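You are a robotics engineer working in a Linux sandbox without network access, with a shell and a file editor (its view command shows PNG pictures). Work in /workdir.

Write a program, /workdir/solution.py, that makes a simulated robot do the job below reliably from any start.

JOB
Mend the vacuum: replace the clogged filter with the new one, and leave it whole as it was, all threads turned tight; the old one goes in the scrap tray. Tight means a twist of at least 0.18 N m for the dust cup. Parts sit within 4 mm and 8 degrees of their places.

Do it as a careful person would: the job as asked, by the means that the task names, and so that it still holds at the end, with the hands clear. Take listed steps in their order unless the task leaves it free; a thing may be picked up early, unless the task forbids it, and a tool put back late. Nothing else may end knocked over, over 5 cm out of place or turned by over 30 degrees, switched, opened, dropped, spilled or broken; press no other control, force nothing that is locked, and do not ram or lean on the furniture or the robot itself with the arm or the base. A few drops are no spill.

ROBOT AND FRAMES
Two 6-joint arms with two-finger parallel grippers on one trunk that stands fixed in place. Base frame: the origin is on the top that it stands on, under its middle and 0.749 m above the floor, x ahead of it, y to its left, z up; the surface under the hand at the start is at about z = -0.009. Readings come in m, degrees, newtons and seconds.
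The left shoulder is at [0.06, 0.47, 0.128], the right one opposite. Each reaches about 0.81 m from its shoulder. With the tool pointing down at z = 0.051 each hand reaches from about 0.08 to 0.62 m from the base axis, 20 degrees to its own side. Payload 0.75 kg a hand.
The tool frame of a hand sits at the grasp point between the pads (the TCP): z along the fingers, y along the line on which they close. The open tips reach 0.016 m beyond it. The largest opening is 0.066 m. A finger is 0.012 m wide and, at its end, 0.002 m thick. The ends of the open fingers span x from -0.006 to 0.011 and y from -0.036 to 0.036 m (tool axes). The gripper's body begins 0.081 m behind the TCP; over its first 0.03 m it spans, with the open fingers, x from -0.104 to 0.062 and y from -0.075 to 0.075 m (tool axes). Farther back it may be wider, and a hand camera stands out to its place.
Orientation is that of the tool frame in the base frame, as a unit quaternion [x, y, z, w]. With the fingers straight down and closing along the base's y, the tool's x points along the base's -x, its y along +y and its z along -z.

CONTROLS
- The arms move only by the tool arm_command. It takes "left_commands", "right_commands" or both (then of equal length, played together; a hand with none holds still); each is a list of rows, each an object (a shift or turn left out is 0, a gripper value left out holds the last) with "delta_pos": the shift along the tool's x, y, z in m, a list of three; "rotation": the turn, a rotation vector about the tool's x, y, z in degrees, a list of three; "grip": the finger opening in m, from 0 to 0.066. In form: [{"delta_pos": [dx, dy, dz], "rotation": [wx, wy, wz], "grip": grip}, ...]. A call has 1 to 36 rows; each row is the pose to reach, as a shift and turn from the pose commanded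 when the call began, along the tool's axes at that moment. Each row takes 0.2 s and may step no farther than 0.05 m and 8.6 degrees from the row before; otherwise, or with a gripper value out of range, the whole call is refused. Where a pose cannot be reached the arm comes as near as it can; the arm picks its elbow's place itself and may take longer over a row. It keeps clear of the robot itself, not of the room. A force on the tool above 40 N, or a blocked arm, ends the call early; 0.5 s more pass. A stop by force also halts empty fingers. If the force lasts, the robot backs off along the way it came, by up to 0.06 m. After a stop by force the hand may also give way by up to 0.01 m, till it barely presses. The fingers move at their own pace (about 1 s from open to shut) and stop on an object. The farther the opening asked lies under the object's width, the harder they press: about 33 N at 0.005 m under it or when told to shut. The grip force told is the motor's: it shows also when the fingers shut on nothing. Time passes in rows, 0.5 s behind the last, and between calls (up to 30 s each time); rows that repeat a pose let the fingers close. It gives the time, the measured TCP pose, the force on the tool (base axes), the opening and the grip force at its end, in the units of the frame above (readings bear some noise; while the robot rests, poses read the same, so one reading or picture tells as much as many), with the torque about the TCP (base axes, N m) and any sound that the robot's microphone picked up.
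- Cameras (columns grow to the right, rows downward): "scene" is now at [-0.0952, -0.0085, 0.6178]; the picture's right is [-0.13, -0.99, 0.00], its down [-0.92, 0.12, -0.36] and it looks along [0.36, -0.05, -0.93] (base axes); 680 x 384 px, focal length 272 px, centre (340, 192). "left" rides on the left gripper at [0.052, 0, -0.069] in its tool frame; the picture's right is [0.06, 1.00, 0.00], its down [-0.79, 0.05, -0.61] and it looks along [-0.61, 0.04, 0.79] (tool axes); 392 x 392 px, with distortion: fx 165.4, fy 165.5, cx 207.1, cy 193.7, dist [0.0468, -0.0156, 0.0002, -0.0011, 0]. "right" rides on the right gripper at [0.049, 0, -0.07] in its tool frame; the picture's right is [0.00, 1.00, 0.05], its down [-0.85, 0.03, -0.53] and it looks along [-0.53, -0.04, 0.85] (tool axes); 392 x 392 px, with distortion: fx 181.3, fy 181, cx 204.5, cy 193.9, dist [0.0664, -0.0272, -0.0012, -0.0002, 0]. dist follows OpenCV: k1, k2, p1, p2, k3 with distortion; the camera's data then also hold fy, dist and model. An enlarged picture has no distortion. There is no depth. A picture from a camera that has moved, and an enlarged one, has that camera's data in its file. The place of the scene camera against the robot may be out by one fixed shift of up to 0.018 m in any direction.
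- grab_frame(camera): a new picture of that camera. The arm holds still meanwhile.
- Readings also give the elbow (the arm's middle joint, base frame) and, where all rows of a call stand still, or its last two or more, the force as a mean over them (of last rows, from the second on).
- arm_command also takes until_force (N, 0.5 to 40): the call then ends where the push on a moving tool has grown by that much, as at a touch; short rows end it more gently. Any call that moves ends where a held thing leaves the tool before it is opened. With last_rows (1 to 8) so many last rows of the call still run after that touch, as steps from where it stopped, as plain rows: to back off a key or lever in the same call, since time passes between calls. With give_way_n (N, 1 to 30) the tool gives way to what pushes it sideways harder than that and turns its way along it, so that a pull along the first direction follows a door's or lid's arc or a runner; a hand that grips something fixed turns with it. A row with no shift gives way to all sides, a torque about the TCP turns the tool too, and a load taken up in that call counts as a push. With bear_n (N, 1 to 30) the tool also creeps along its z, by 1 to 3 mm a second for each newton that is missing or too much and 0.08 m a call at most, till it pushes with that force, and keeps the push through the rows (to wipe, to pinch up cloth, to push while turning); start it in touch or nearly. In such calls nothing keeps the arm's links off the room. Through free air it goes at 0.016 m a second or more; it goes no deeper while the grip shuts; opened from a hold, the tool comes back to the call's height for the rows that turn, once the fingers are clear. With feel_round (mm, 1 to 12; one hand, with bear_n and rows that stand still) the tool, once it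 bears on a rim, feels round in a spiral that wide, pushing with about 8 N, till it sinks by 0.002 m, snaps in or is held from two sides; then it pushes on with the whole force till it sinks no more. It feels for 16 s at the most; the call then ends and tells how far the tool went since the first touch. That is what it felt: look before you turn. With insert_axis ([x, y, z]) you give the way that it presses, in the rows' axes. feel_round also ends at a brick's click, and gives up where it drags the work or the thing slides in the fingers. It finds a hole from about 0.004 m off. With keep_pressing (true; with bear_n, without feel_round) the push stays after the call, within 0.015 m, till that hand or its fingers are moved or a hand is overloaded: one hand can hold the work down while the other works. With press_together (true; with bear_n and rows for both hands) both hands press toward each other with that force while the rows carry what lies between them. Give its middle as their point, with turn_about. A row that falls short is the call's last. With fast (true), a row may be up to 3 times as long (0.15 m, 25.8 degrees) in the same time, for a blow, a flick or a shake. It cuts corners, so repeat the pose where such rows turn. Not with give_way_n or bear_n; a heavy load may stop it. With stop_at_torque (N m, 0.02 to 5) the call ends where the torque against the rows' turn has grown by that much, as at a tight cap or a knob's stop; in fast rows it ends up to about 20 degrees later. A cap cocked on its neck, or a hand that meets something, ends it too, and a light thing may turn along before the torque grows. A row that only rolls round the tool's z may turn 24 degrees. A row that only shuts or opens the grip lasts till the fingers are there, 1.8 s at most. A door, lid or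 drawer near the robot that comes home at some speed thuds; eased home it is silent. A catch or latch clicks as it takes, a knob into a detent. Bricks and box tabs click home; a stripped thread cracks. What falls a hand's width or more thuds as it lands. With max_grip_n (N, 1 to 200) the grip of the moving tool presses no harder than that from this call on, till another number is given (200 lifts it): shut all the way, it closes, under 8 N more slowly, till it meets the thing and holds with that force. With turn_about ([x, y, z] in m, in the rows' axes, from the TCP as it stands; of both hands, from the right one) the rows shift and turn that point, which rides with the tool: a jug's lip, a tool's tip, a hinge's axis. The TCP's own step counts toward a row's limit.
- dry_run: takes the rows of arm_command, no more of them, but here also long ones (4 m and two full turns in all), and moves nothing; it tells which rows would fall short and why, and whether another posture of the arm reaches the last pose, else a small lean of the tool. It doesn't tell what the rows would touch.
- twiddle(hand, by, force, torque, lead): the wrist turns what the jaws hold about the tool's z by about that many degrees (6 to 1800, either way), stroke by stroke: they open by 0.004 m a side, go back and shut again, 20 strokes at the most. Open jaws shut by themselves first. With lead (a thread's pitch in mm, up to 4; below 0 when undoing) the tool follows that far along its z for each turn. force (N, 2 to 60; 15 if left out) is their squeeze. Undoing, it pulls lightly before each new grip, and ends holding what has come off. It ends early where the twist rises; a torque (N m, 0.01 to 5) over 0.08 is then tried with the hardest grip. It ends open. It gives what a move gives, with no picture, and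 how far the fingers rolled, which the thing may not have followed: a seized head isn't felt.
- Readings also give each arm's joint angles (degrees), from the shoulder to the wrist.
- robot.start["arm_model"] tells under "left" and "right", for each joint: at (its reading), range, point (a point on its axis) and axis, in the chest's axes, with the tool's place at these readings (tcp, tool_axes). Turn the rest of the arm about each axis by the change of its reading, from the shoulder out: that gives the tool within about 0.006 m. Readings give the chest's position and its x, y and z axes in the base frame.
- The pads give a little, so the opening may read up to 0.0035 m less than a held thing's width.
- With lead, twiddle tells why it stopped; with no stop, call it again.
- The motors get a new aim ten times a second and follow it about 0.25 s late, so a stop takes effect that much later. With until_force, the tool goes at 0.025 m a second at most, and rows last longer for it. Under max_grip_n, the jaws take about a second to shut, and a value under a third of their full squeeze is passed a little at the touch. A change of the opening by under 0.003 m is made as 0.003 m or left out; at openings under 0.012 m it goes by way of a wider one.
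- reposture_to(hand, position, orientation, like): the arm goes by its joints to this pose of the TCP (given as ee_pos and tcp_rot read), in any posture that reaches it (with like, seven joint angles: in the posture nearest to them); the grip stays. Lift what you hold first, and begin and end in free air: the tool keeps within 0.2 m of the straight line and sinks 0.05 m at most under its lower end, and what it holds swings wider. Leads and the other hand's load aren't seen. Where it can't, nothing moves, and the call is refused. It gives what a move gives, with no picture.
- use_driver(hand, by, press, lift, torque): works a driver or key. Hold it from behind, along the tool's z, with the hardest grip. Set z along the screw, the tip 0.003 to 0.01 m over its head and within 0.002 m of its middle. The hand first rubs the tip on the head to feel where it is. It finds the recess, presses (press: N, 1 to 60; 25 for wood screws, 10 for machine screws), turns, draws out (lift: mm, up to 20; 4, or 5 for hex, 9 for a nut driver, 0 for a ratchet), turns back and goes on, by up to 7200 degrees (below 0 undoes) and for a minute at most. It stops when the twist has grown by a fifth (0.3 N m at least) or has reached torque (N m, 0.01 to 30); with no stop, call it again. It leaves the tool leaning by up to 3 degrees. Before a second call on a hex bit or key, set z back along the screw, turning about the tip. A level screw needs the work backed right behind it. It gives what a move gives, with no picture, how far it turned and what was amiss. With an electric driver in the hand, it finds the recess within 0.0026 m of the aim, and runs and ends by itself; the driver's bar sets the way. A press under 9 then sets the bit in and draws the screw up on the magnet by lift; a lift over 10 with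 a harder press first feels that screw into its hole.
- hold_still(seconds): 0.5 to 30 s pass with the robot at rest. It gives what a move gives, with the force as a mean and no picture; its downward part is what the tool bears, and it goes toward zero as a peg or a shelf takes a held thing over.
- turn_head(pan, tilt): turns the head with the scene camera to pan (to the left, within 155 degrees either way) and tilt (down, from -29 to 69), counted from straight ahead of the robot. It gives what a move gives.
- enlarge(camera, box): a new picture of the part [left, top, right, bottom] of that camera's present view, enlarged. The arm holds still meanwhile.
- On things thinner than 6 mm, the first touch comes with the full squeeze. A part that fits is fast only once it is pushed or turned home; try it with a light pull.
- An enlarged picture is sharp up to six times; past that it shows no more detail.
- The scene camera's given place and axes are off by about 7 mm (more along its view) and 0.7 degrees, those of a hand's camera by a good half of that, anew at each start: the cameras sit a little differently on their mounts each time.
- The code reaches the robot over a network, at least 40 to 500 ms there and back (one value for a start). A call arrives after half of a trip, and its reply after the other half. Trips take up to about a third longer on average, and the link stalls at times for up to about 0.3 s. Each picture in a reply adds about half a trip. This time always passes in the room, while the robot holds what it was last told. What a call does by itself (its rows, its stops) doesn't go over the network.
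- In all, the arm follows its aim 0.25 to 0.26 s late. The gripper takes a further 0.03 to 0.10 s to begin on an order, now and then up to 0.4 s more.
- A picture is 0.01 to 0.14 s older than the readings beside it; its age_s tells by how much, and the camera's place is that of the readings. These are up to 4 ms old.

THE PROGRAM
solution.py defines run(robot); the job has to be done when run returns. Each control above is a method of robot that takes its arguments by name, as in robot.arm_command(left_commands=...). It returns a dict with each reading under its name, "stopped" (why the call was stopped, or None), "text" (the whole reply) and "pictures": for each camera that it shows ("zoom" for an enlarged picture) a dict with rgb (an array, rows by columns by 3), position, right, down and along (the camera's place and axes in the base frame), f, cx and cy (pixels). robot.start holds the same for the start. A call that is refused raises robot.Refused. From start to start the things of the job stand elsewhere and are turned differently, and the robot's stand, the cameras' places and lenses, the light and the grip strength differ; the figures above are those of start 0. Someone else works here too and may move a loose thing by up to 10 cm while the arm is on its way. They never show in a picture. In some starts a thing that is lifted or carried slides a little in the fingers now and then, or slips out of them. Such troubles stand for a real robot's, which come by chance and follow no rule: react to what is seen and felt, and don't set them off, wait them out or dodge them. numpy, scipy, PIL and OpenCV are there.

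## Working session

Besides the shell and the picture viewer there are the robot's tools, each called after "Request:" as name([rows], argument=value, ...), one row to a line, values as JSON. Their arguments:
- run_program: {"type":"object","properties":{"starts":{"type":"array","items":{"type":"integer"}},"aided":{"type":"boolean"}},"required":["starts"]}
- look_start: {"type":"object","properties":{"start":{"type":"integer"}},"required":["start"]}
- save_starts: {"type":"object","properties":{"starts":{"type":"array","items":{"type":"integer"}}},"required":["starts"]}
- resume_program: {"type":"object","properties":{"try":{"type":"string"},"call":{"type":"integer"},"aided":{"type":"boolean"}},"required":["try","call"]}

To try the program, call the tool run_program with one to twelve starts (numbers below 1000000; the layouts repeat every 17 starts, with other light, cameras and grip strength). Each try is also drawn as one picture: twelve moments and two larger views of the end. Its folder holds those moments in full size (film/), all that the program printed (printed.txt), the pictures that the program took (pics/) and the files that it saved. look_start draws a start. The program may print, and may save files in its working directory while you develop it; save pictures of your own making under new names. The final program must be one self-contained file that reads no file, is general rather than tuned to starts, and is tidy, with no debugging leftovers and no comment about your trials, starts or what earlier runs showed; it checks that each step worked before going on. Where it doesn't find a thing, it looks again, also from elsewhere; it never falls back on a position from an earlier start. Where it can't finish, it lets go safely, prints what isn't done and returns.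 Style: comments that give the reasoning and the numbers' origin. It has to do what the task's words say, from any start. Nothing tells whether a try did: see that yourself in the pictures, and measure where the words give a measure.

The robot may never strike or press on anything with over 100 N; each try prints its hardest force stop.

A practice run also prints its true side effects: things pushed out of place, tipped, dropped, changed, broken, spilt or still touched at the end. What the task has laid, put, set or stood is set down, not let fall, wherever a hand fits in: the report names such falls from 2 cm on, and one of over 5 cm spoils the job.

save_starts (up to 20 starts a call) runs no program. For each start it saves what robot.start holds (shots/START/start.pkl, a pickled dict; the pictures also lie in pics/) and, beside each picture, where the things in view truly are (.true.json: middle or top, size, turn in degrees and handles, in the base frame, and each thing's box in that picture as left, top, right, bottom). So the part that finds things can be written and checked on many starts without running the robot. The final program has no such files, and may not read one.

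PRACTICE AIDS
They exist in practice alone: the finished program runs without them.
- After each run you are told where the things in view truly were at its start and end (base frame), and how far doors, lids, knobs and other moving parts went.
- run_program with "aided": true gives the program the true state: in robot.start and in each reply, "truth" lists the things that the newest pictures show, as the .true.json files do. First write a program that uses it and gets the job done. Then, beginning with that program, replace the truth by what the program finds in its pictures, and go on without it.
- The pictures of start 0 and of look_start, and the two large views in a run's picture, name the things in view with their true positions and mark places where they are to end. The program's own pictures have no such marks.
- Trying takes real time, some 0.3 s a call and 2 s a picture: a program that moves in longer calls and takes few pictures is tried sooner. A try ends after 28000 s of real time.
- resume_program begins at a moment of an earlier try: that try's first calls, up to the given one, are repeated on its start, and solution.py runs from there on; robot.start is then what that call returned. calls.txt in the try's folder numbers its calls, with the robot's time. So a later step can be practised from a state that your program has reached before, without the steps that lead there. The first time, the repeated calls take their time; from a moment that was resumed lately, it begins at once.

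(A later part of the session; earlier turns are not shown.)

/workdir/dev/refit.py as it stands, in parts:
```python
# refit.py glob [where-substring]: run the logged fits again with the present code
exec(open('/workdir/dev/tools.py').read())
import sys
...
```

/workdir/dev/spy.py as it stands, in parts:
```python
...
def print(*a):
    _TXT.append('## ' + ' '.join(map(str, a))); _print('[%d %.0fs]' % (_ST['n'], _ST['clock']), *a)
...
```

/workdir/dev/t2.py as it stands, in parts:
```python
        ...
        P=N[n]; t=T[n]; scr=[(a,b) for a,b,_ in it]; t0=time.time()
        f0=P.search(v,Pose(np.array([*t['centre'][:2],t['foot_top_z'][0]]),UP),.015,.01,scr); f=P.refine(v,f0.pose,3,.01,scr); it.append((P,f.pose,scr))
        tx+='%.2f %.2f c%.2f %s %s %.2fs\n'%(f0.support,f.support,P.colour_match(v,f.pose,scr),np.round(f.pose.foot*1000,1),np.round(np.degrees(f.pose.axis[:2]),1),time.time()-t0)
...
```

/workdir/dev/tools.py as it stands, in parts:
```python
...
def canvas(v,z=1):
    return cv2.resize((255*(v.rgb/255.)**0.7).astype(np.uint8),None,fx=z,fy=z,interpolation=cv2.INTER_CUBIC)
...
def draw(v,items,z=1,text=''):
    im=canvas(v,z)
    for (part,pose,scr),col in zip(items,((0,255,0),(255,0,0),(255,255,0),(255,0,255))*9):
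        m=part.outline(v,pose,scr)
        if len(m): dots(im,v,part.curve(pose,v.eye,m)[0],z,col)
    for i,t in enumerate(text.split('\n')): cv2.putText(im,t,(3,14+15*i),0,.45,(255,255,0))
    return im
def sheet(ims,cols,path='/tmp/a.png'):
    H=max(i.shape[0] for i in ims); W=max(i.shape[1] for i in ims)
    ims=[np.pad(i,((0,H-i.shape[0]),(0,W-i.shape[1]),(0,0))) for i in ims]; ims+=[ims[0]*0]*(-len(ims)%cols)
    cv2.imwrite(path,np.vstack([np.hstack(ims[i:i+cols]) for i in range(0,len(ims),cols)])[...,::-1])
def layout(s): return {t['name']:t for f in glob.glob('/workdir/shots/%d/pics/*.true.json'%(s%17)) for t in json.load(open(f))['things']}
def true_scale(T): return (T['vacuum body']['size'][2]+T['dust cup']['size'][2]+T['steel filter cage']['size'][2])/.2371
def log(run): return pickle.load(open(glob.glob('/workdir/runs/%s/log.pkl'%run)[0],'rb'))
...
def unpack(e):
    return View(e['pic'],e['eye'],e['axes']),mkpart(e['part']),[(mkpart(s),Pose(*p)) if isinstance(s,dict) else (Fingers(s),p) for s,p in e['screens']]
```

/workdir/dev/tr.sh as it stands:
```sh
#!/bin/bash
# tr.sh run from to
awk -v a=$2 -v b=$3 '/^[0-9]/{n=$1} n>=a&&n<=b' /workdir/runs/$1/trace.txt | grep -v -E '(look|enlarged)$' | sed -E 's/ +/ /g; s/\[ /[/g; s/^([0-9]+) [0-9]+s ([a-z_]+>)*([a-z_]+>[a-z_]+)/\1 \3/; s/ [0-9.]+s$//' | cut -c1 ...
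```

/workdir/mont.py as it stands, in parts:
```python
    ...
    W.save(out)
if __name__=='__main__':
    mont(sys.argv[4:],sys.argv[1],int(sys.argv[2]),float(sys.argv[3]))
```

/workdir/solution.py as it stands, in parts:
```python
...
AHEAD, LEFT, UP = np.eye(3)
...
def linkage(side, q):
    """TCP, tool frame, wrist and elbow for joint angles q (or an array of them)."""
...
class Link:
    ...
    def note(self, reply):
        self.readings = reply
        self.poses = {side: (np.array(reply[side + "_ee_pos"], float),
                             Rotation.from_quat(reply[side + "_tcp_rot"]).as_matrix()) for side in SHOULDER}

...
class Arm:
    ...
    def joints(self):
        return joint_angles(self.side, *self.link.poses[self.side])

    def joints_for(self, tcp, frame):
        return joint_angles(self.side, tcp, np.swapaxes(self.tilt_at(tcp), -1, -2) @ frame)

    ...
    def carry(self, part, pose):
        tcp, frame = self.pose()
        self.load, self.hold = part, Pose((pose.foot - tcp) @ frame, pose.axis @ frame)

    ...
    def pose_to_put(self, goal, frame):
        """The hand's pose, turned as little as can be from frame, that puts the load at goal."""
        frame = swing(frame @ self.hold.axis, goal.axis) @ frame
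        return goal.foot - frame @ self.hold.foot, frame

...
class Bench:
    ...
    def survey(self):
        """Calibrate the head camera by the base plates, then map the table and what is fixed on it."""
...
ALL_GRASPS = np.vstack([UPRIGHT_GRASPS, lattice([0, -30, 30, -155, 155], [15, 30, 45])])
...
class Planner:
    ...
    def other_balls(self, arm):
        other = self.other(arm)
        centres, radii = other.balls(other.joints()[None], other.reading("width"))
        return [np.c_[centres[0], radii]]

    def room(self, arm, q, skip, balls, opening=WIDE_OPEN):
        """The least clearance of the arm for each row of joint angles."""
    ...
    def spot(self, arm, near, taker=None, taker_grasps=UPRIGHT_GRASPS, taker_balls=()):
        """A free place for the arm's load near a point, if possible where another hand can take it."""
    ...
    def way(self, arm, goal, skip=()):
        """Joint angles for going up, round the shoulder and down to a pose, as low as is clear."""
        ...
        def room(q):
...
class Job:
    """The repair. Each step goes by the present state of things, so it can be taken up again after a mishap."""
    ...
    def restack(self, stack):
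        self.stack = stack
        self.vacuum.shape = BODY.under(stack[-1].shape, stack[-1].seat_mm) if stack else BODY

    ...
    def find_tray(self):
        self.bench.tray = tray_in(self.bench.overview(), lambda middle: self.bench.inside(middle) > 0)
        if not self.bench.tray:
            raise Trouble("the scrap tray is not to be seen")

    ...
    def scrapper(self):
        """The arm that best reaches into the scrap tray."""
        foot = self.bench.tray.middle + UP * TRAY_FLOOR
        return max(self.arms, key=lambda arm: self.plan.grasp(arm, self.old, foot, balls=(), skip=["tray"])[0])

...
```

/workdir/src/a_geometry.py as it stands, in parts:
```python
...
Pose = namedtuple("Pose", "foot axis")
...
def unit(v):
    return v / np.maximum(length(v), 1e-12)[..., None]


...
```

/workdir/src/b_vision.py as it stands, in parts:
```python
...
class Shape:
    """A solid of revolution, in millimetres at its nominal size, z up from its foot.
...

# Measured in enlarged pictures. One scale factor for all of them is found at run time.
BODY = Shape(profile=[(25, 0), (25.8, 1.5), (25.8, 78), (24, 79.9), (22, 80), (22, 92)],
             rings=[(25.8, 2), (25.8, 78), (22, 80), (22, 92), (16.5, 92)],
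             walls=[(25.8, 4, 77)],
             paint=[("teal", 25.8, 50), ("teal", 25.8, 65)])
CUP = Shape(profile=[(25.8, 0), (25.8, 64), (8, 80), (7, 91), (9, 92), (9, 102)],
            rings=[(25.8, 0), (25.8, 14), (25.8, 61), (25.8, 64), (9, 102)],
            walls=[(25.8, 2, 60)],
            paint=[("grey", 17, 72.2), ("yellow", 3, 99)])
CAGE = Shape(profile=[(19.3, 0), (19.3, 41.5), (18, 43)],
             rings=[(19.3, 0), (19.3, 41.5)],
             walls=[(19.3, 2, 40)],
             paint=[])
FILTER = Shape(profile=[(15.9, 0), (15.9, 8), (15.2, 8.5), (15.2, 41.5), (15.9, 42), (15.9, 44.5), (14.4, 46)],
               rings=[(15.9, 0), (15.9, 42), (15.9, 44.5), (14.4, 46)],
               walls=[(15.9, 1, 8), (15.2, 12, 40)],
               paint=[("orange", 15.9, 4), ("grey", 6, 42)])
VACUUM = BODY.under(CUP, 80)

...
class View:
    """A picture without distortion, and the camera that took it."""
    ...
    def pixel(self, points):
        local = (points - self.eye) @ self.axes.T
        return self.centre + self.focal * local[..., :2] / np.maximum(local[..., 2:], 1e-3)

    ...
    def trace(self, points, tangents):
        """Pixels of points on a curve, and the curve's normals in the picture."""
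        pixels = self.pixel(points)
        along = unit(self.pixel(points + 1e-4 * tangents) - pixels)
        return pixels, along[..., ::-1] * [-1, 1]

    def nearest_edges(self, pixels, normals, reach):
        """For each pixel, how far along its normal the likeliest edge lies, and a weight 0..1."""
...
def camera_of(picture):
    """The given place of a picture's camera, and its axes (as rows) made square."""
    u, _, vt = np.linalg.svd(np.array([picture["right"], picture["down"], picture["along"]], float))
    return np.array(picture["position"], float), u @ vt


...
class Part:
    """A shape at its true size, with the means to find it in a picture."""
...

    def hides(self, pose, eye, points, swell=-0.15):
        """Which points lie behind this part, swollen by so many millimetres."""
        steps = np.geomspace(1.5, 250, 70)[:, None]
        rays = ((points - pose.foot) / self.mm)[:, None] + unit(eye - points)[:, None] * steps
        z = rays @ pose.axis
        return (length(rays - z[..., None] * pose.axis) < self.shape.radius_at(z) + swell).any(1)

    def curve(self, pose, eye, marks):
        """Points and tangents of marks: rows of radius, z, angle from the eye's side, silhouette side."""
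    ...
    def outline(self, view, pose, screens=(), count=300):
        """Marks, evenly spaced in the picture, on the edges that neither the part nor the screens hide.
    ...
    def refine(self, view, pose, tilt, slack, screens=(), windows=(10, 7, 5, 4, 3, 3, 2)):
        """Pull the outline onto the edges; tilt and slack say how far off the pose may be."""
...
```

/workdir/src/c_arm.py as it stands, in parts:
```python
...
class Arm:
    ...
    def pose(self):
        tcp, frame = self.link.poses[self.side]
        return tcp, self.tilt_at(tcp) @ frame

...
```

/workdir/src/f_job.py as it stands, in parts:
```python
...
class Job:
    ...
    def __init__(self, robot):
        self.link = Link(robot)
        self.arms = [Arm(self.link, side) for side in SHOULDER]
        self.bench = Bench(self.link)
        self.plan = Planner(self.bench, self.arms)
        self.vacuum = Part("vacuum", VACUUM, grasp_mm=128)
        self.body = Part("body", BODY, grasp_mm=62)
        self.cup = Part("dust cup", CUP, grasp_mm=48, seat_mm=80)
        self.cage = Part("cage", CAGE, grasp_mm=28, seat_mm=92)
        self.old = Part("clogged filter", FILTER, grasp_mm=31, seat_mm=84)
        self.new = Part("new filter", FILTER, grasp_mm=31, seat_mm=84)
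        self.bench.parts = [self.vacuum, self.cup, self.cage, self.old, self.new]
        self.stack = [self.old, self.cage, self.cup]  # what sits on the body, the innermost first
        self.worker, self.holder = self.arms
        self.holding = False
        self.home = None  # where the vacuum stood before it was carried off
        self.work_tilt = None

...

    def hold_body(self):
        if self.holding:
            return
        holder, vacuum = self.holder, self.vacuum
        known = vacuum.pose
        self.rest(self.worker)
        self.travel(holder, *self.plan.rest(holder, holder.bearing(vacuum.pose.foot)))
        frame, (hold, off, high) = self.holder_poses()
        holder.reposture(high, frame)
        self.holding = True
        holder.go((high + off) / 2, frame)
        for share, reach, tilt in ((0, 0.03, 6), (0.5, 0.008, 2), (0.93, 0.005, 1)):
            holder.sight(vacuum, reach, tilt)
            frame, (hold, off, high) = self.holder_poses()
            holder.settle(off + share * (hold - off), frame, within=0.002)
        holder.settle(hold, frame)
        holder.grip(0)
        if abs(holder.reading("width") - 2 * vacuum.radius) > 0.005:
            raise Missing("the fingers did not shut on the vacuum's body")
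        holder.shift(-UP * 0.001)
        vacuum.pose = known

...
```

View /tmp/a.png

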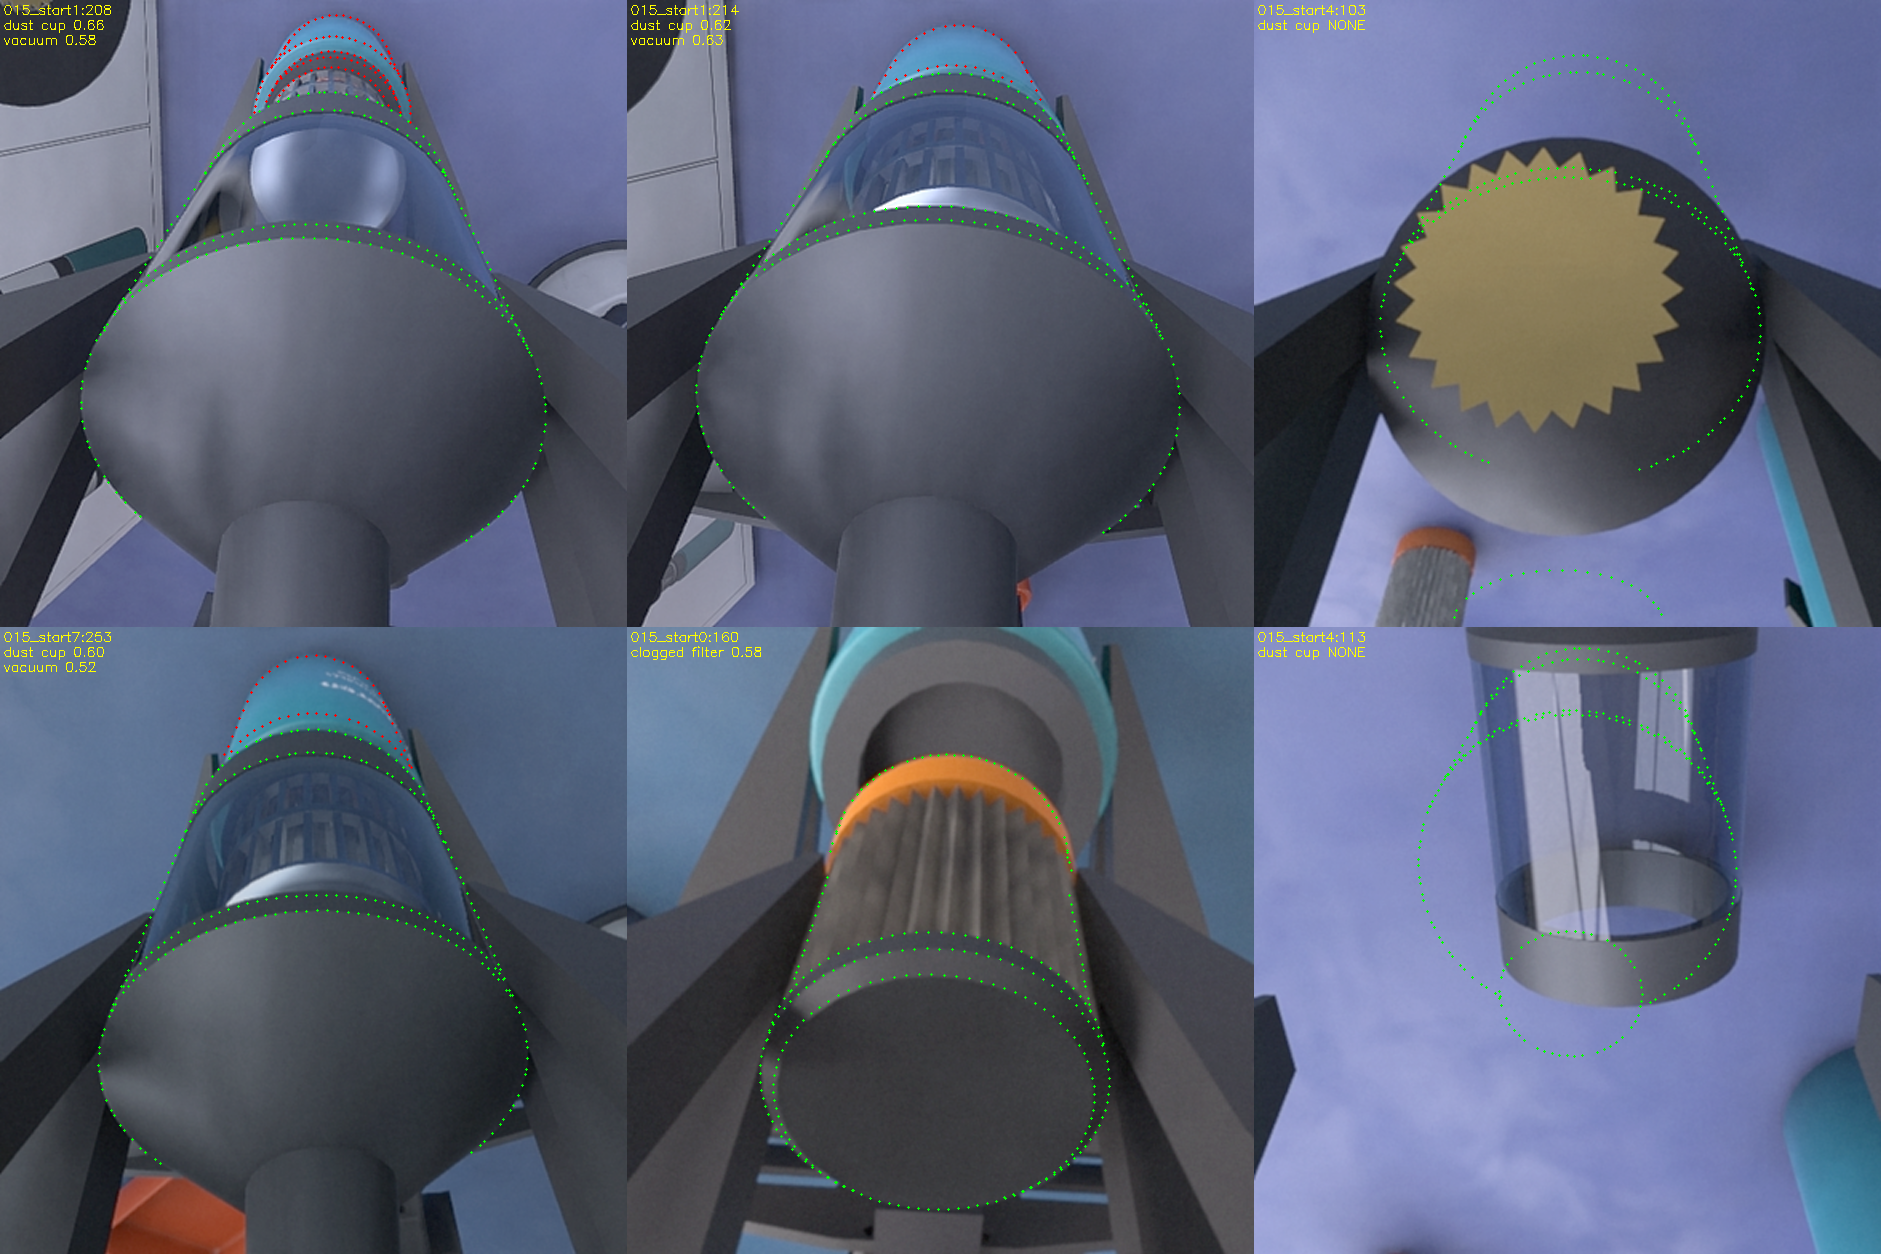

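```bash
cd /workdir && cat > dev/bundle.py <<'EOF'
exec(open('/workdir/dev/tools.py').read())
import sys
NAME={'vacuum':'vacuum body','body':'vacuum body','cage':'steel filter cage'}
def kk(T):
    L=[(T['vacuum body']['size'],(51.6,51.6,92)),(T['dust cup']['size'],(51.6,51.6,102)),(T['steel filter cage']['size'],(38.6,38.6,43))]
    a=np.array([x[0] for x in L]).ravel()*1e3; b=np.array([x[1] for x in L]).ravel(); return a@b/(b@b)
def collect(pat,sel):
    out=[]
    for d in sorted(sum([glob.glob('runs/'+p) for p in pat.split(',')],[])):
        L=log(d[5:]); k=kk([e for e in L if e['kind']=='fit'][0]['truth'])
        for e in L:
            if e['kind']=='fit' and e['fit'] and 'find' not in e['where'] and e['fit'][0][0][2]>-.03 and sel(e):
                v,p,scr=unpack(e); pose=Pose(*e['fit'][0]); pose=Pose(v.eye+(pose.foot-v.eye)*k/p.scale,pose.axis); p.scale=k
                t=e['truth'].get(NAME.get(p.name,p.name)); out.append(dict(v=v,p=p,scr=scr,pose=pose,z=t['foot_top_z'][0],key=(d[9:],'hold_body' in e['where']),n=(d[5:],e['n']),e=e))
    return out
def adjust(D,shapes,its=(6,5,4,3,3,3),free=1.0):
    names=list(shapes); off={}; n=0
    for s in names: off[s]=n; n+=2*len(shapes[s].rings)+len(shapes[s].walls)
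    keys=sorted({d['key'] for d in D}); N=n+len(keys); delta=np.zeros(len(keys)); tot=np.zeros(N)
    for win in its:
        H=np.diag(np.r_[np.full(n,free**-2),np.full(len(keys),.01)]); g=-H@tot; stats={}
        for d in D:
            p,v=d['p'],d['v']; sh=p.shape=shapes[d['s']]; pose=d['pose']; m=p.outline(v,pose,d['scr'],400)
            P,T=p.curve(pose,v.eye,m); px,nr=v.trace(P,T); gap,w=v.nearest_edges(px,nr,win)
            def dd(ps,mm): return ((v.pixel(p.curve(ps,v.eye,mm)[0])-px)*nr).sum(1)
            Jp=np.array([dd(Pose(pose.foot+1e-5*e[:3],unit(pose.axis+1e-4*np.r_[e[3:],0])),m)*100 for e in np.eye(5)]).T
            dr,dz=dd(pose,m+[.01,0,0,0])*100,dd(pose,m+[0,.01,0,0])*100; J=np.zeros((len(m),N)); o=off[d['s']]
            for i,(r,z) in enumerate(sh.rings):
                q=(m[:,3]==0)&(m[:,0]==r)&(m[:,1]==z); J[q,o+2*i]=dr[q]; J[q,o+2*i+1]=dz[q]*(i>0); stats.setdefault((d['s'],i),[]).extend((w*(abs(gap)<1.2))[q])
            for i,(r,a,b) in enumerate(sh.walls):
                q=(m[:,3]!=0)&(m[:,1]>=a)&(m[:,1]<b); J[q,o+2*len(sh.rings)+i]=dr[q]; stats.setdefault((d['s'],'w%d'%i),[]).extend((w*(abs(gap)<1.2))[q])
            sg=max(.6,win/3.5); W=w/(1+(gap/sg)**2)**2/(10*sg**2); ki=keys.index(d['key'])
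            row=np.zeros(N); row[n+ki]=-1; J=np.vstack([J,row]); Jp=np.vstack([Jp,[0,0,1,0,0]]); zres=(d['z']-pose.foot[2])*1e3+delta[ki]; gap=np.r_[gap,zres]; W=np.r_[W,1/1.5**2/(1+(zres/4)**2)]
            A=np.linalg.inv(Jp.T@(Jp*W[:,None])+np.eye(5)*.05); B=Jp.T@(J*W[:,None]); gp=Jp.T@(W*gap)
            H+=J.T@(J*W[:,None])-B.T@A@B; g+=J.T@(W*gap)-B.T@A@gp; d['back']=(A,B,gp); d['zres']=zres
        x=np.linalg.solve(H,g); tot+=x; delta+=x[n:]
        for d in D:
            A,B,gp=d['back']; u=A@(gp-B@x); d['pose']=Pose(d['pose'].foot+1e-3*u[:3],unit(d['pose'].axis+1e-2*np.r_[u[3:],0]))
        for s in names:
            sh=shapes[s]; o=off[s]; sh.rings=[(r+x[o+2*i],z+x[o+2*i+1]) for i,(r,z) in enumerate(sh.rings)]; sh.walls=[(r+x[o+2*len(sh.rings)+i],a,b) for i,(r,a,b) in enumerate(sh.walls)]
    sd=np.sqrt(np.diag(np.linalg.inv(H)))
    for s in names:
        sh=shapes[s]; o=off[s]; print(s,sum(d['s']==s for d in D),'zres %.1f+-%.1f'%(np.mean([d['zres'] for d in D if d['s']==s]),np.std([d['zres'] for d in D if d['s']==s])))
        print('  ',' '.join('(%.2f,%.2f±%.1f q%.2f)'%(r,z,sd[o+2*i+1],np.mean(stats[s,i] or [0])) for i,(r,z) in enumerate(sh.rings)),'walls',' '.join('%.2f q%.2f'%(r,np.mean(stats[s,'w%d'%i] or [0])) for i,(r,a,b) in enumerate(sh.walls)))
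    print(dict(zip(keys,delta.round(1))))
def prepare(pat):
    D=collect(pat,lambda e:True); E=[]
    for d in D:
        p=d['p']; h=p.shape.height
        if p.name=='vacuum':
            b=Part('body',BODY,60); b.scale=p.scale; scr=list(d['scr'])
            if h>100:
                sh,z=(CUP,80) if h>170 else (CAGE,92) if h>132 else (FILTER,84); t=Part('t',sh,0); t.scale=p.scale; tp=Pose(d['pose'].foot+d['pose'].axis*z*p.mm,d['pose'].axis); scr.append((t,tp))
                if h>170: c=Part('cup',CUP,48); c.scale=p.scale; E.append(dict(d,p=c,pose=tp,s='cup',z=d['e']['truth']['dust cup']['foot_top_z'][0]))
            if h<170 or d['key'][1]: E.append(dict(d,p=b,scr=scr,s='body'))
        else: E.append(dict(d,s=p.name.split()[-1]))
    return E
if __name__=='__main__':
    S=np.array([[t['size'][0]/kk(T),t['size'][2]/kk(T)] if t else [np.nan]*2 for T in map(layout,range(17)) for t in (T.get(n) for n in ('vacuum body','dust cup','steel filter cage','new filter'))]).reshape(17,-1); print(np.nanmean(S,0)*1e3)
    sh=dict(body=Shape([(24,0),(25.3,1.5),(25.3,78),(23.5,79.5),(21.5,79.6),(21.5,91.5)],BODY.rings,BODY.walls,[]),
      cup=Shape([(24.7,0),(24.7,64),(7,78),(6.5,91),(8,92),(8,101)],CUP.rings+[(7,80)],[(25.8,1,14),(25.1,16,60),(7,81,88)],[]),
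      cage=Shape([(18.3,0),(18.3,41.5),(17,42.5)],[(19.3,0),(19.3,19),(19.3,21),(19.3,40)],CAGE.walls,[]),
      filter=Shape([(14.5,0),(14.5,44.5),(13.5,45.5)],FILTER.rings+[(15.6,8)],FILTER.walls,[]))
    D=prepare(sys.argv[1]); adjust(D,sh,(7,6,5,4,4,3,3,3))
    pick=[[d for d in D if d['s']==s and w in d['e']['where']][i] for s,w,i in (('body','inspect',4),('body','hold_body',1),('cup','hold_body',2),('cup','load',6),('cage','load',1),('cage','take>hover',1),('filter','install>sight_load',1),('filter','take>hover',3))]
    sheet([draw(d['v'],[(d['p'],d['pose'],d['scr'])],1.25) for d in pick],4)
EOF
time python3 dev/bundle.py '013*,015*'
```

```text
[ 51.7692  91.8584  51.7692 101.8917  38.5198  42.8914  31.6832  45.9308]
body 79 zres -0.1+-0.6
   (25.76,2.00±1.0 q0.83) (25.51,80.62±0.2 q0.83) (21.83,80.99±0.2 q0.84) (21.82,92.58±0.2 q0.71) (16.16,92.64±0.2 q0.84) walls 25.77 q0.91
cup 100 zres 0.0+-0.8
   (25.62,0.00±1.0 q0.74) (25.61,14.47±0.1 q0.64) (25.84,60.29±0.1 q0.65) (25.75,64.01±0.1 q0.79) (9.16,101.58±0.2 q0.66) (7.43,80.04±0.2 q0.16) walls 25.69 q0.85 25.48 q0.78 7.45 q0.66
cage 39 zres 0.0+-0.8
   (19.05,0.00±1.0 q0.71) (19.15,18.84±0.2 q0.66) (19.14,21.92±0.2 q0.66) (19.16,39.62±0.2 q0.62) walls 18.98 q0.83
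filter 58 zres 0.1+-1.4
   (15.99,0.00±1.0 q0.86) (15.51,40.99±0.1 q0.79) (15.49,43.42±0.1 q0.85) (13.87,44.97±0.1 q0.83) (15.22,8.09±0.1 q0.58) walls 15.99 q0.94 15.38 q0.89
{('start0', False): -0.7, ('start0', True): -9.0, ('start1', False): 3.0, ('start1', True): 0.3, ('start3', False): -0.8, ('start3', True): 9.0, ('start4', False): -0.9, ('start4', True): -1.7, ('start7', False): 0.9, ('start7', True): -6.6}
real	0m16.622s
user	0m30.519s
sys	0m0.941s
```

View /tmp/a.png

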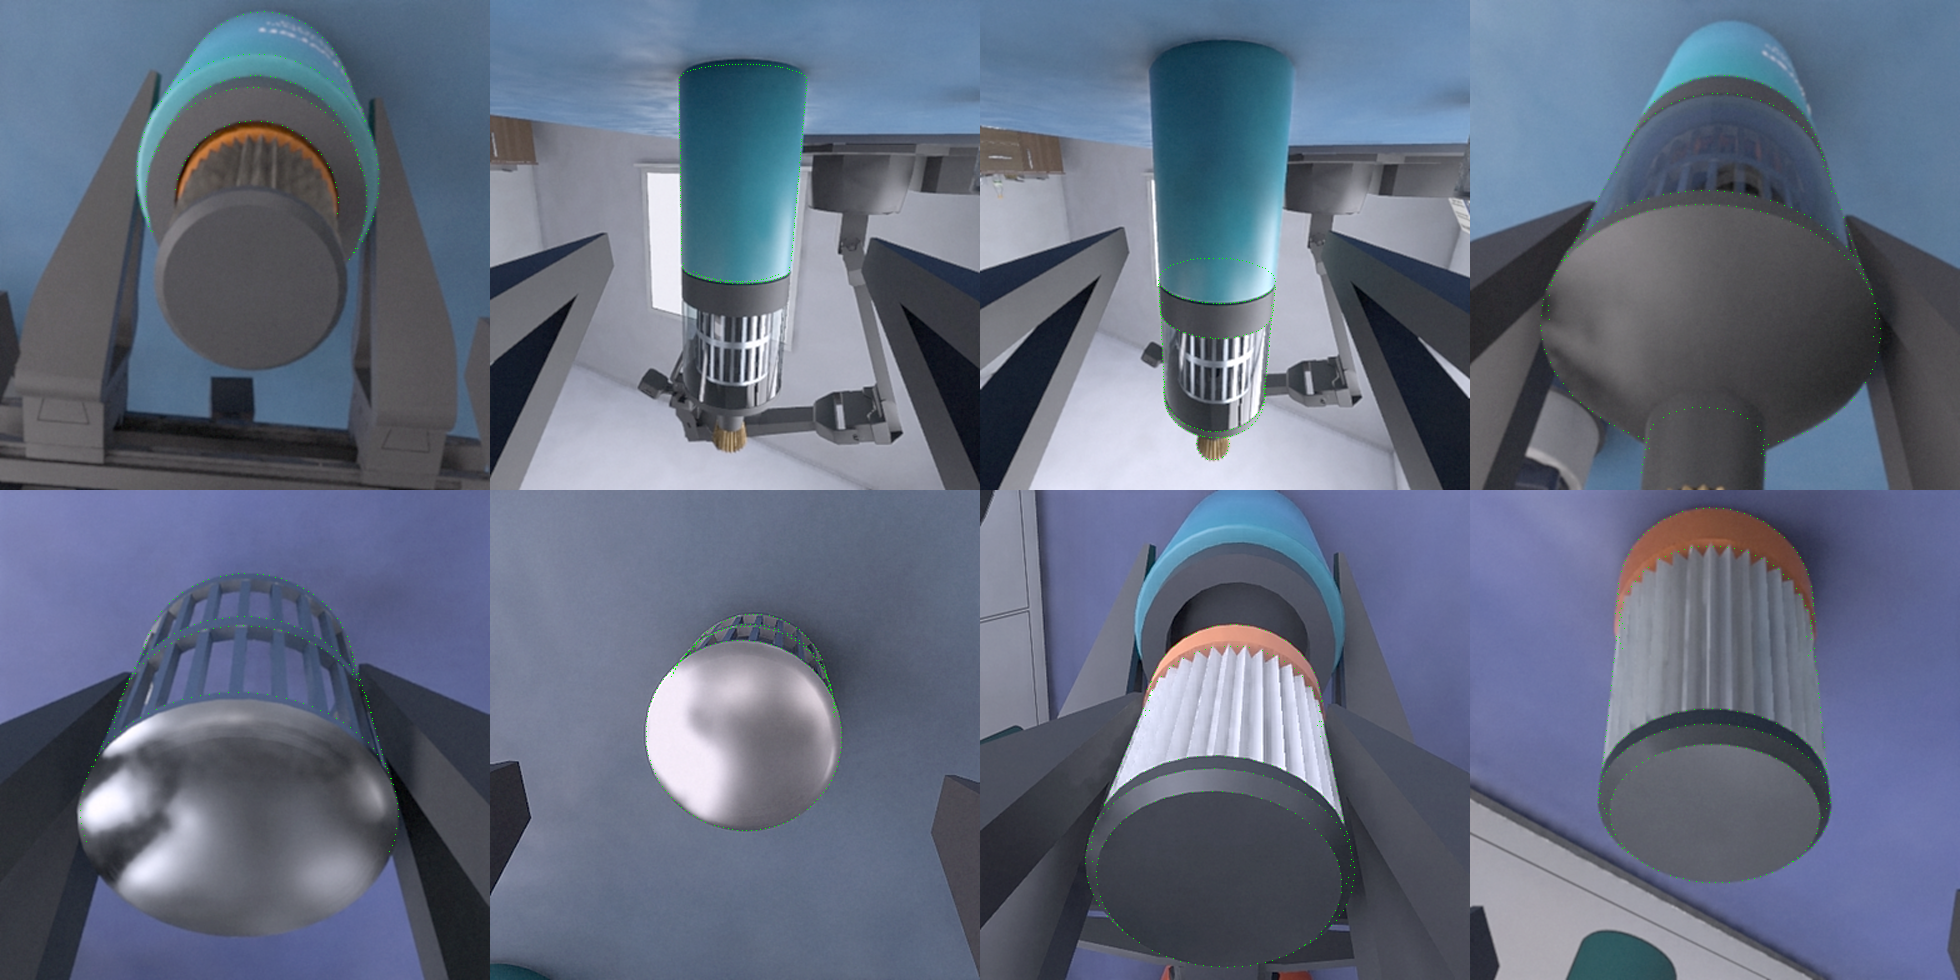

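```bash
cd /workdir && python3 - <<'EOF'
p='src/b_vision.py'; s=open(p).read()
old=s[s.index('# Measured in enlarged pictures.'):s.index('VACUUM = BODY.under')]
new='''# Fitted to hand camera pictures from many sides. One scale factor for all of them is found at run time.
BODY = Shape(profile=[(25, 0), (25.8, 1.2), (25.8, 79), (25, 80), (21.8, 80.1), (21.8, 92)],
             rings=[(25.8, 1.2), (25.5, 79.8), (21.8, 80.2), (21.8, 91.8), (16.2, 91.8)],
             walls=[(25.8, 4, 77)],
             paint=[("teal", 25.8, 50), ("teal", 25.8, 65)])
CUP = Shape(profile=[(25.6, 0), (25.6, 64), (7.4, 78), (7.4, 91), (9, 92), (9, 102)],
            rings=[(25.6, 0), (25.6, 14.5), (25.8, 60.3), (25.8, 64), (7.4, 78), (9.2, 101.6)],
            walls=[(25.7, 1, 14), (25.5, 16, 60), (7.4, 80, 88)],
            paint=[("grey", 17, 70.8), ("yellow", 3, 99)])
CAGE = Shape(profile=[(19.1, 0), (19.1, 40), (15, 42), (5, 43)],
             rings=[(19.1, 0), (19.15, 18.8), (19.15, 21.9), (19.15, 39.6)],
             walls=[(19, 2, 38)],
             paint=[])
FILTER = Shape(profile=[(16, 0), (16, 8), (15.4, 8.5), (15.4, 43.4), (13.9, 45)],
               rings=[(16, 0), (15.5, 41), (15.5, 43.4), (13.9, 45)],
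               walls=[(16, 1, 8), (15.4, 12, 40)],
               paint=[("orange", 16, 4), ("grey", 6, 42)])
'''
s=s.replace(old,new).replace('swell=-0.15','swell=-0.3')
open(p,'w').write(s)
p='dev/bundle.py'; s=open(p).read()
s=s[:s.index("    S=np.array")]+"    sh=dict(body=BODY,cup=CUP,cage=CAGE,filter=FILTER)\n"+s[s.index("    D=prepare(sys"):s.index("    pick=")]
open(p,'w').write(s)
EOF
python3 dev/bundle.py '013*,015*'
cat > /tmp/x.py <<'EOF'
__name__='x'; exec(open('/workdir/dev/bundle.py').read())
for run in ('015_start1','015_start3','015_start7'):
  L=log(run); C={e['n']:e for e in L if e['kind']=='call'}
  for d in prepare(run):
    w=d['e']['where']
    if not (('inspect' in w and d['s']=='body') or ('install' in w and 'take' not in w and 'stage' not in w)): continue
    f=d['p'].refine(d['v'],d['pose'],3,.004,d['scr']); n=d['n'][1]
    while 'right_ee_pos' not in C[n]['rep']: n-=1
    t=d['e']['truth'][NAME.get(d['p'].name,d['p'].name)]
    S=pickle.load(open('shots/%s/start.pkl'%run[9:],'rb')); M=camera_of(S['pictures']['right'])[1]@Rotation.from_quat(S['right_tcp_rot']).as_matrix()
    tilt=(d['v'].axes.T@M)@Rotation.from_quat(C[n]['rep']['right_tcp_rot']).as_matrix().T
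    print(run[9:],d['n'][1],d['s'].ljust(6),'q%.2f'%f.support,'raw axis',np.degrees(tilt.T@f.pose.axis)[:2].round(1),'t',t['tilt'],'centre-truth',((f.pose.foot+f.pose.axis*d['p'].height/2-t['centre'])*1000).round(1)) if run!='015_start7' else 0
EOF
python3 /tmp/x.py
```

```text
body 79 zres -0.1+-0.6
   (25.67,1.20±1.0 q0.91) (25.54,80.50±0.2 q0.83) (21.82,80.57±0.2 q0.97) (21.85,92.41±0.2 q0.70) (16.18,92.47±0.2 q0.84) walls 25.80 q0.92
cup 100 zres 0.1+-0.8
   (25.55,0.00±1.0 q0.76) (25.18,14.66±0.1 q0.87) (25.77,60.26±0.1 q0.78) (25.72,64.07±0.1 q0.81) (7.84,77.94±0.2 q0.68) (9.31,101.29±0.2 q0.69) walls 25.68 q0.81 25.47 q0.80 7.48 q0.68
cage 39 zres 0.0+-0.6
   (18.91,0.00±1.0 q0.76) (19.06,18.64±0.2 q0.67) (19.06,21.70±0.2 q0.68) (19.11,39.20±0.2 q0.56) walls 18.93 q0.83
filter 58 zres 0.0+-1.4
   (15.94,0.00±1.0 q0.97) (15.49,40.93±0.1 q0.89) (15.47,43.37±0.1 q0.85) (13.85,44.92±0.1 q0.84) walls 15.96 q0.94 15.36 q0.89
{('start0', False): -0.7, ('start0', True): -8.9, ('start1', False): 3.1, ('start1', True): 0.5, ('start3', False): -0.8, ('start3', True): 9.4, ('start4', False): -0.8, ('start4', True): -1.6, ('start7', False): 1.0, ('start7', True): -6.4}
1 82 body   q0.85 raw axis [ 3.5 -2.5] t 0 centre-truth [-5.9 -1.7  4.1]
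1 106 body   q0.80 raw axis [ 3.5 -2.4] t 0 centre-truth [-4.6 -1.9  4.2]
1 108 body   q0.89 raw axis [ 3.5 -2.2] t 0 centre-truth [-3.4  1.2  4.4]
1 133 body   q0.90 raw axis [ 3.4 -2.3] t 0 centre-truth [-4.4  0.2  3.8]
1 144 filter q0.88 raw axis [ 2.  -2.6] t 0 centre-truth [-4.   0.8  1.1]
1 146 filter q0.85 raw axis [ 3.6 -2.6] t 1 centre-truth [-4.5  0.5  2.2]
1 146 body   q0.88 raw axis [ 3.4 -2.3] t 0 centre-truth [-4.2 -0.4  4.1]
1 148 filter q0.83 raw axis [ 3.1 -2.7] t 1 centre-truth [-4.3  0.6  1.9]
1 148 body   q0.89 raw axis [ 3.3 -2.3] t 0 centre-truth [-3.8 -0.2  3.5]
1 150 filter q0.85 raw axis [ 3.1 -2.9] t 1 centre-truth [-4.3  0.2  2. ]
1 150 body   q0.90 raw axis [ 3.3 -2.4] t 0 centre-truth [-4.1 -0.3  3.7]
1 161 body   q0.84 raw axis [ 3.5 -2.4] t 0 centre-truth [-4.1 -0.4  4.3]
1 163 body   q0.82 raw axis [ 3.5 -2.4] t 0 centre-truth [-4.3  0.3  4.3]
1 174 cage   q0.55 raw axis [ 0.6 -4.1] t 0 centre-truth [-2.6  1.1  2.5]
1 176 cage   q0.66 raw axis [ 3.3 -0.9] t 1 centre-truth [-3.6 -0.7  2.7]
1 176 body   q0.84 raw axis [ 3.5 -2.5] t 0 centre-truth [-3.9 -0.3  4.6]
1 178 cage   q0.70 raw axis [ 3.3 -1.9] t 0 centre-truth [-3.4 -0.2  2.1]
1 178 body   q0.84 raw axis [ 3.4 -2.4] t 0 centre-truth [-3.8 -0.2  4.5]
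1 180 cage   q0.65 raw axis [ 3.5 -2. ] t 0 centre-truth [-3.6 -0.2  2.2]
1 180 body   q0.90 raw axis [ 3.5 -2.4] t 0 centre-truth [-3.7 -0.1  4. ]
1 193 body   q0.89 raw axis [ 3.5 -2.3] t 0 centre-truth [-3.8 -0.4  4.7]
1 195 body   q0.83 raw axis [ 3.5 -2.3] t 0 centre-truth [-1.5  1.8  4.3]
1 206 cup    q0.77 raw axis [ 3.3 -1. ] t 0 centre-truth [-4.7 -1.5  2.5]
1 208 cup    q0.73 raw axis [ 4.8 -1.9] t 1 centre-truth [-4.2 -0.8  2.4]
1 208 body   q0.80 raw axis [ 3.5 -2.4] t 0 centre-truth [-0.6  1.8  4.7]
1 210 cup    q0.68 raw axis [ 4.8 -2. ] t 1 centre-truth [-4.  -0.3  2.1]
1 210 body   q0.75 raw axis [ 3.5 -2.4] t 0 centre-truth [-1.1  1.9  4.5]
1 214 cup    q0.74 raw axis [ 4.1 -0.1] t 2 centre-truth [-3.3 -0.5  2.6]
1 214 body   q0.83 raw axis [ 4.  -1.2] t 0 centre-truth [-1.1  2.7  2.9]
3 95 body   q0.82 raw axis [-1.5  0. ] t 0 centre-truth [-0.4  3.1 -0.1]
3 120 body   q0.83 raw axis [-1.3  0.1] t 0 centre-truth [ 0.5  1.2 -0.2]
3 145 body   q0.89 raw axis [-1.6  0.2] t 0 centre-truth [ 1.5  3.2 -0.4]
3 157 filter q0.90 raw axis [-1.5  1.6] t 0 centre-truth [ 0.1  0.6 -0. ]
3 160 filter q0.86 raw axis [-1.6  0.1] t 0 centre-truth [ 0.4  2.5 -0.9]
3 160 body   q0.90 raw axis [-1.5  0.2] t 0 centre-truth [ 0.5  2.  -0.4]
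3 163 filter q0.87 raw axis [-1.   0.2] t 1 centre-truth [ 0.2  3.1 -1.1]
3 163 body   q0.88 raw axis [-1.5  0.1] t 0 centre-truth [ 0.7  2.3 -0.4]
3 164 filter q0.86 raw axis [-1.   0.2] t 1 centre-truth [ 0.2  3.  -1.1]
3 164 body   q0.90 raw axis [-1.5  0.1] t 0 centre-truth [ 0.6  2.2 -0.4]
3 177 body   q0.87 raw axis [-1.5  0.2] t 0 centre-truth [ 0.3  1.8 -0.2]
3 179 body   q0.83 raw axis [-1.6  0.2] t 0 centre-truth [ 3.2  6.2 -0.4]
3 194 cage   q0.75 raw axis [-1.8  0. ] t 0 centre-truth [0.7 2.  0.8]
3 196 cage   q0.63 raw axis [-1.3  3.5] t 3 centre-truth [ 0.7  1.5 -1.5]
3 196 body   q0.82 raw axis [-1.6  0.2] t 0 centre-truth [ 2.4  5.8 -0.4]
3 200 cage   q0.65 raw axis [-0.9  2.5] t 2 centre-truth [ 0.6  2.4 -2.1]
3 200 body   q0.85 raw axis [-1.6  0.2] t 0 centre-truth [ 2.2  5.2 -0.6]
3 204 cage   q0.74 raw axis [-3.2  7.4] t 7 centre-truth [ 0.7  1.8 -1. ]
3 204 body   q0.88 raw axis [-1.7  0.1] t 0 centre-truth [ 1.5  3.7 -0.8]
3 218 body   q0.89 raw axis [-1.3  0.5] t 0 centre-truth [ 1.4  4.6 -0.7]
3 220 body   q0.81 raw axis [-1.4  0.2] t 0 centre-truth [ 2.3  3.9 -0.4]
3 234 cup    q0.75 raw axis [-1.1  0.6] t 0 centre-truth [ 0.6  1.  -0.5]
3 237 cup    q0.71 raw axis [0.3 2.5] t 3 centre-truth [-0.3  2.  -1.1]
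3 237 body   q0.90 raw axis [-1.4  0.2] t 0 centre-truth [ 5.8  5.8 -1.6]
3 241 cup    q0.70 raw axis [0.2 2.4] t 3 centre-truth [ 0.   1.3 -1.1]
3 241 body   q0.80 raw axis [-1.6  0.2] t 0 centre-truth [ 5.6  5.4 -1.4]
3 250 cup    q0.72 raw axis [0.4 2.9] t 3 centre-truth [ 0.2  1.1 -1.8]
3 250 body   q0.94 raw axis [-0.4  2.3] t 0 centre-truth [ 4.8  5.5 -2.4]
```

```bash
cd /workdir && cat runs/015_start0/pics/$(ls runs/015_start0/pics | grep json | sed -n 5p) | head -c 600; echo; cat > /tmp/x.py <<'EOF'
import pickle,json,glob,numpy as np
src=open('runs/015_start0/solution.py').read().split('# ======== development only')[0]; exec(src)
np.set_printoptions(precision=3,suppress=True,linewidth=200)
L=pickle.load(open('runs/015_start0/log.pkl','rb')); C=[e for e in L if e['kind']=='call']; V={e['n']:e for e in L if e['kind']=='view'}
class RB: pass
class FL:
    def __init__(s,p): s.p=p
    def call(s,c,**k): return dict(pictures=dict(scene=s.p))
rb=RB(); rb.start=pickle.load(open('shots/0/start.pkl','rb')); J=Job(rb)
e=[v for v in V.values() if 'survey' in v['where']][1]; J.bench.link=FL(dict(e['pic'],position=e['eye'],right=e['axes'][0],down=e['axes'][1],along=e['axes'][2])); J.bench.survey(); J.find_tray()
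J.link.note(C[158]['rep']); W,H=J.arms
for p,xy in ((J.vacuum,(.161,.105)),(J.new,(.035,.15)),(J.cage,(.32,.1)),(J.cup,(.22,.22))): p.pose=Pose(np.r_[xy,-.011],UP)
J.restack([]); W.carry(J.old,Pose(np.array([.16,.105,.107]),UP))
print(J.scrapper().side)
f,fr=J.plan.spot(W,J.vacuum.pose.foot,H,ALL_GRASPS); g=W.pose_to_put(Pose(f+UP*.015,UP),fr); print(f,W.joints_for(*g))
path=J.plan.way(W,g); print(np.c_[linkage('left',path)[0],J.plan.room(W,path,(),J.plan.other_balls(W),.03),path[:,5]][::2])
print(H.joints(),H.pose()[0]); print(C[160]['rep']['left_joint angles'],C[160]['rep']['right_joint angles'])
EOF
python3 /tmp/x.py; ls runs/015_start0/film
```

```text
{"position": [0.2476, 0.4715, 0.3976], "right": [-0.0563, 0.9984, -0.0025], "down": [0.7938, 0.0463, 0.6064], "along": [0.6056, 0.0322, -0.7952], "f": 313.8, "cx": 214.0, "cy": 200.9, "age_s": 0.028}
right
[ 0.3    0.    -0.006] [-61.302  41.704  62.245  -4.636  78.561 -87.427]
[[  0.161   0.105   0.139   0.03   22.472]
 [  0.165   0.102   0.138   0.028  19.346]
 [  0.171   0.095   0.137   0.022  13.558]
 [  0.179   0.087   0.136   0.012   5.592]
 [  0.19    0.077   0.134   0.005  -4.069]
 [  0.203   0.065   0.133   0.007 -14.947]
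 [  0.217   0.054   0.131   0.02  -26.563]
 [  0.231   0.043   0.129   0.024 -38.441]
 [  0.246   0.032   0.127   0.032 -50.102]
 [  0.261   0.022   0.125   0.045 -61.065]
 [  0.274   0.014   0.123   0.058 -70.845]
 [  0.286   0.008   0.122   0.064 -78.942]
 [  0.294   0.003   0.121   0.069 -84.85 ]
 [  0.298   0.001   0.12    0.072 -88.052]
 [  0.299   0.      0.116   0.071 -88.411]
 [  0.299   0.      0.089   0.065 -88.038]
 [  0.299   0.      0.057   0.05  -87.621]
 [  0.299   0.      0.041   0.041 -87.427]]
[ 81.72   33.244 110.562   1.499 -37.429  -2.254] [0.147 0.106 0.048]
[71.3, 20.4, 0.0, 82.9, -5.0, 82.9, -16.9] [81.0, 33.2, 0.0, 110.6, 1.9, -37.8, 0.9]
00_0s.png
01_13s.png
02_32s.png
03_49s.png
04_72s.png
05_99s.png
06_117s.png
07_146s.png
08_178s.png
09_215s.png
10_272s.png
11_309s.png
```

```bash
cd /workdir && dev/tr.sh 015_start2 1 40 | grep -v calib | cut -c1-150; python3 - <<'EOF'
exec(open('/workdir/dev/tools.py').read())
L=log('015_start2'); V=[e for e in L if e['kind']=='view']; print([(e['n'],e['where'][-22:]) for e in V])
ov=[e for e in V if 'survey' in e['where']][1]; t=[e for e in V if 'tiles' in e['where']][3]; c=[e for e in V if e['n']==22][0]
sheet([canvas(View(e['pic'],e['eye'],e['axes'])) for e in (ov,t,c)],3)
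EOF
```

```text
1 1s look_round {body [174 -64 40] t0 y-87.0} {new filter [72 -117 16] t0 y15.0} {cage [174 -64 112] t0 y-87.0} {dust cup [174 -64 132] t0 y39.0} {lea
2 survey>overview
3 relax>reposture l [284.1 60.6 267.5] F[-5 11 -9] T-0.02 w66.1 g0
4 rest>travel l [300.6 469.6 328.6] F[-6 -1 -9] T0.03 w66.1 g0
5 rest>travel l [300.6 469.6 328.6] F[-4 -2 -9] T0.04 w66.1 g0
12 relax>reposture r [308.9 -173.4 267.9] F[1 1 0] T0.04 w66.1 g0
13 rest>travel r [268.8 -349.7 326.8] F[9 5 5] T0.0 w66.1 g0
20 survey>overview
21 find_tray>overview
22 look>enlarged {clogged filter [174 -64 105] t0 y-87.0}
 fit vacuum: q0.81 foot [159.7 -58.9 34.5] d [-17.3 4.1 40.5] ax [0.4 0.1]
## CRASH look_round:1192>find:1207 Trouble('the new filter is not to be seen')
[(0, ''), (0, ''), (2, '_round>survey>overview'), (8, 'k_round>calibrate>look'), (11, 'k_round>calibrate>look'), (16, 'k_round>calibrate>look'), (19, 'k_round>calibrate>look'), (20, '_round>survey>overview'), (21, 'und>find_tray>overview'), (22, 'und>find>look>enlarged'), (23, 'nd>find>tiles>enlarged'), (24, 'nd>find>tiles>enlarged'), (25, 'nd>find>tiles>enlarged'), (26, 'nd>find>tiles>enlarged'), (27, 'nd>find>tiles>enlarged'), (28, 'nd>find>tiles>enlarged'), (29, 'nd>find>tiles>enlarged'), (30, 'nd>find>tiles>enlarged')]
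```

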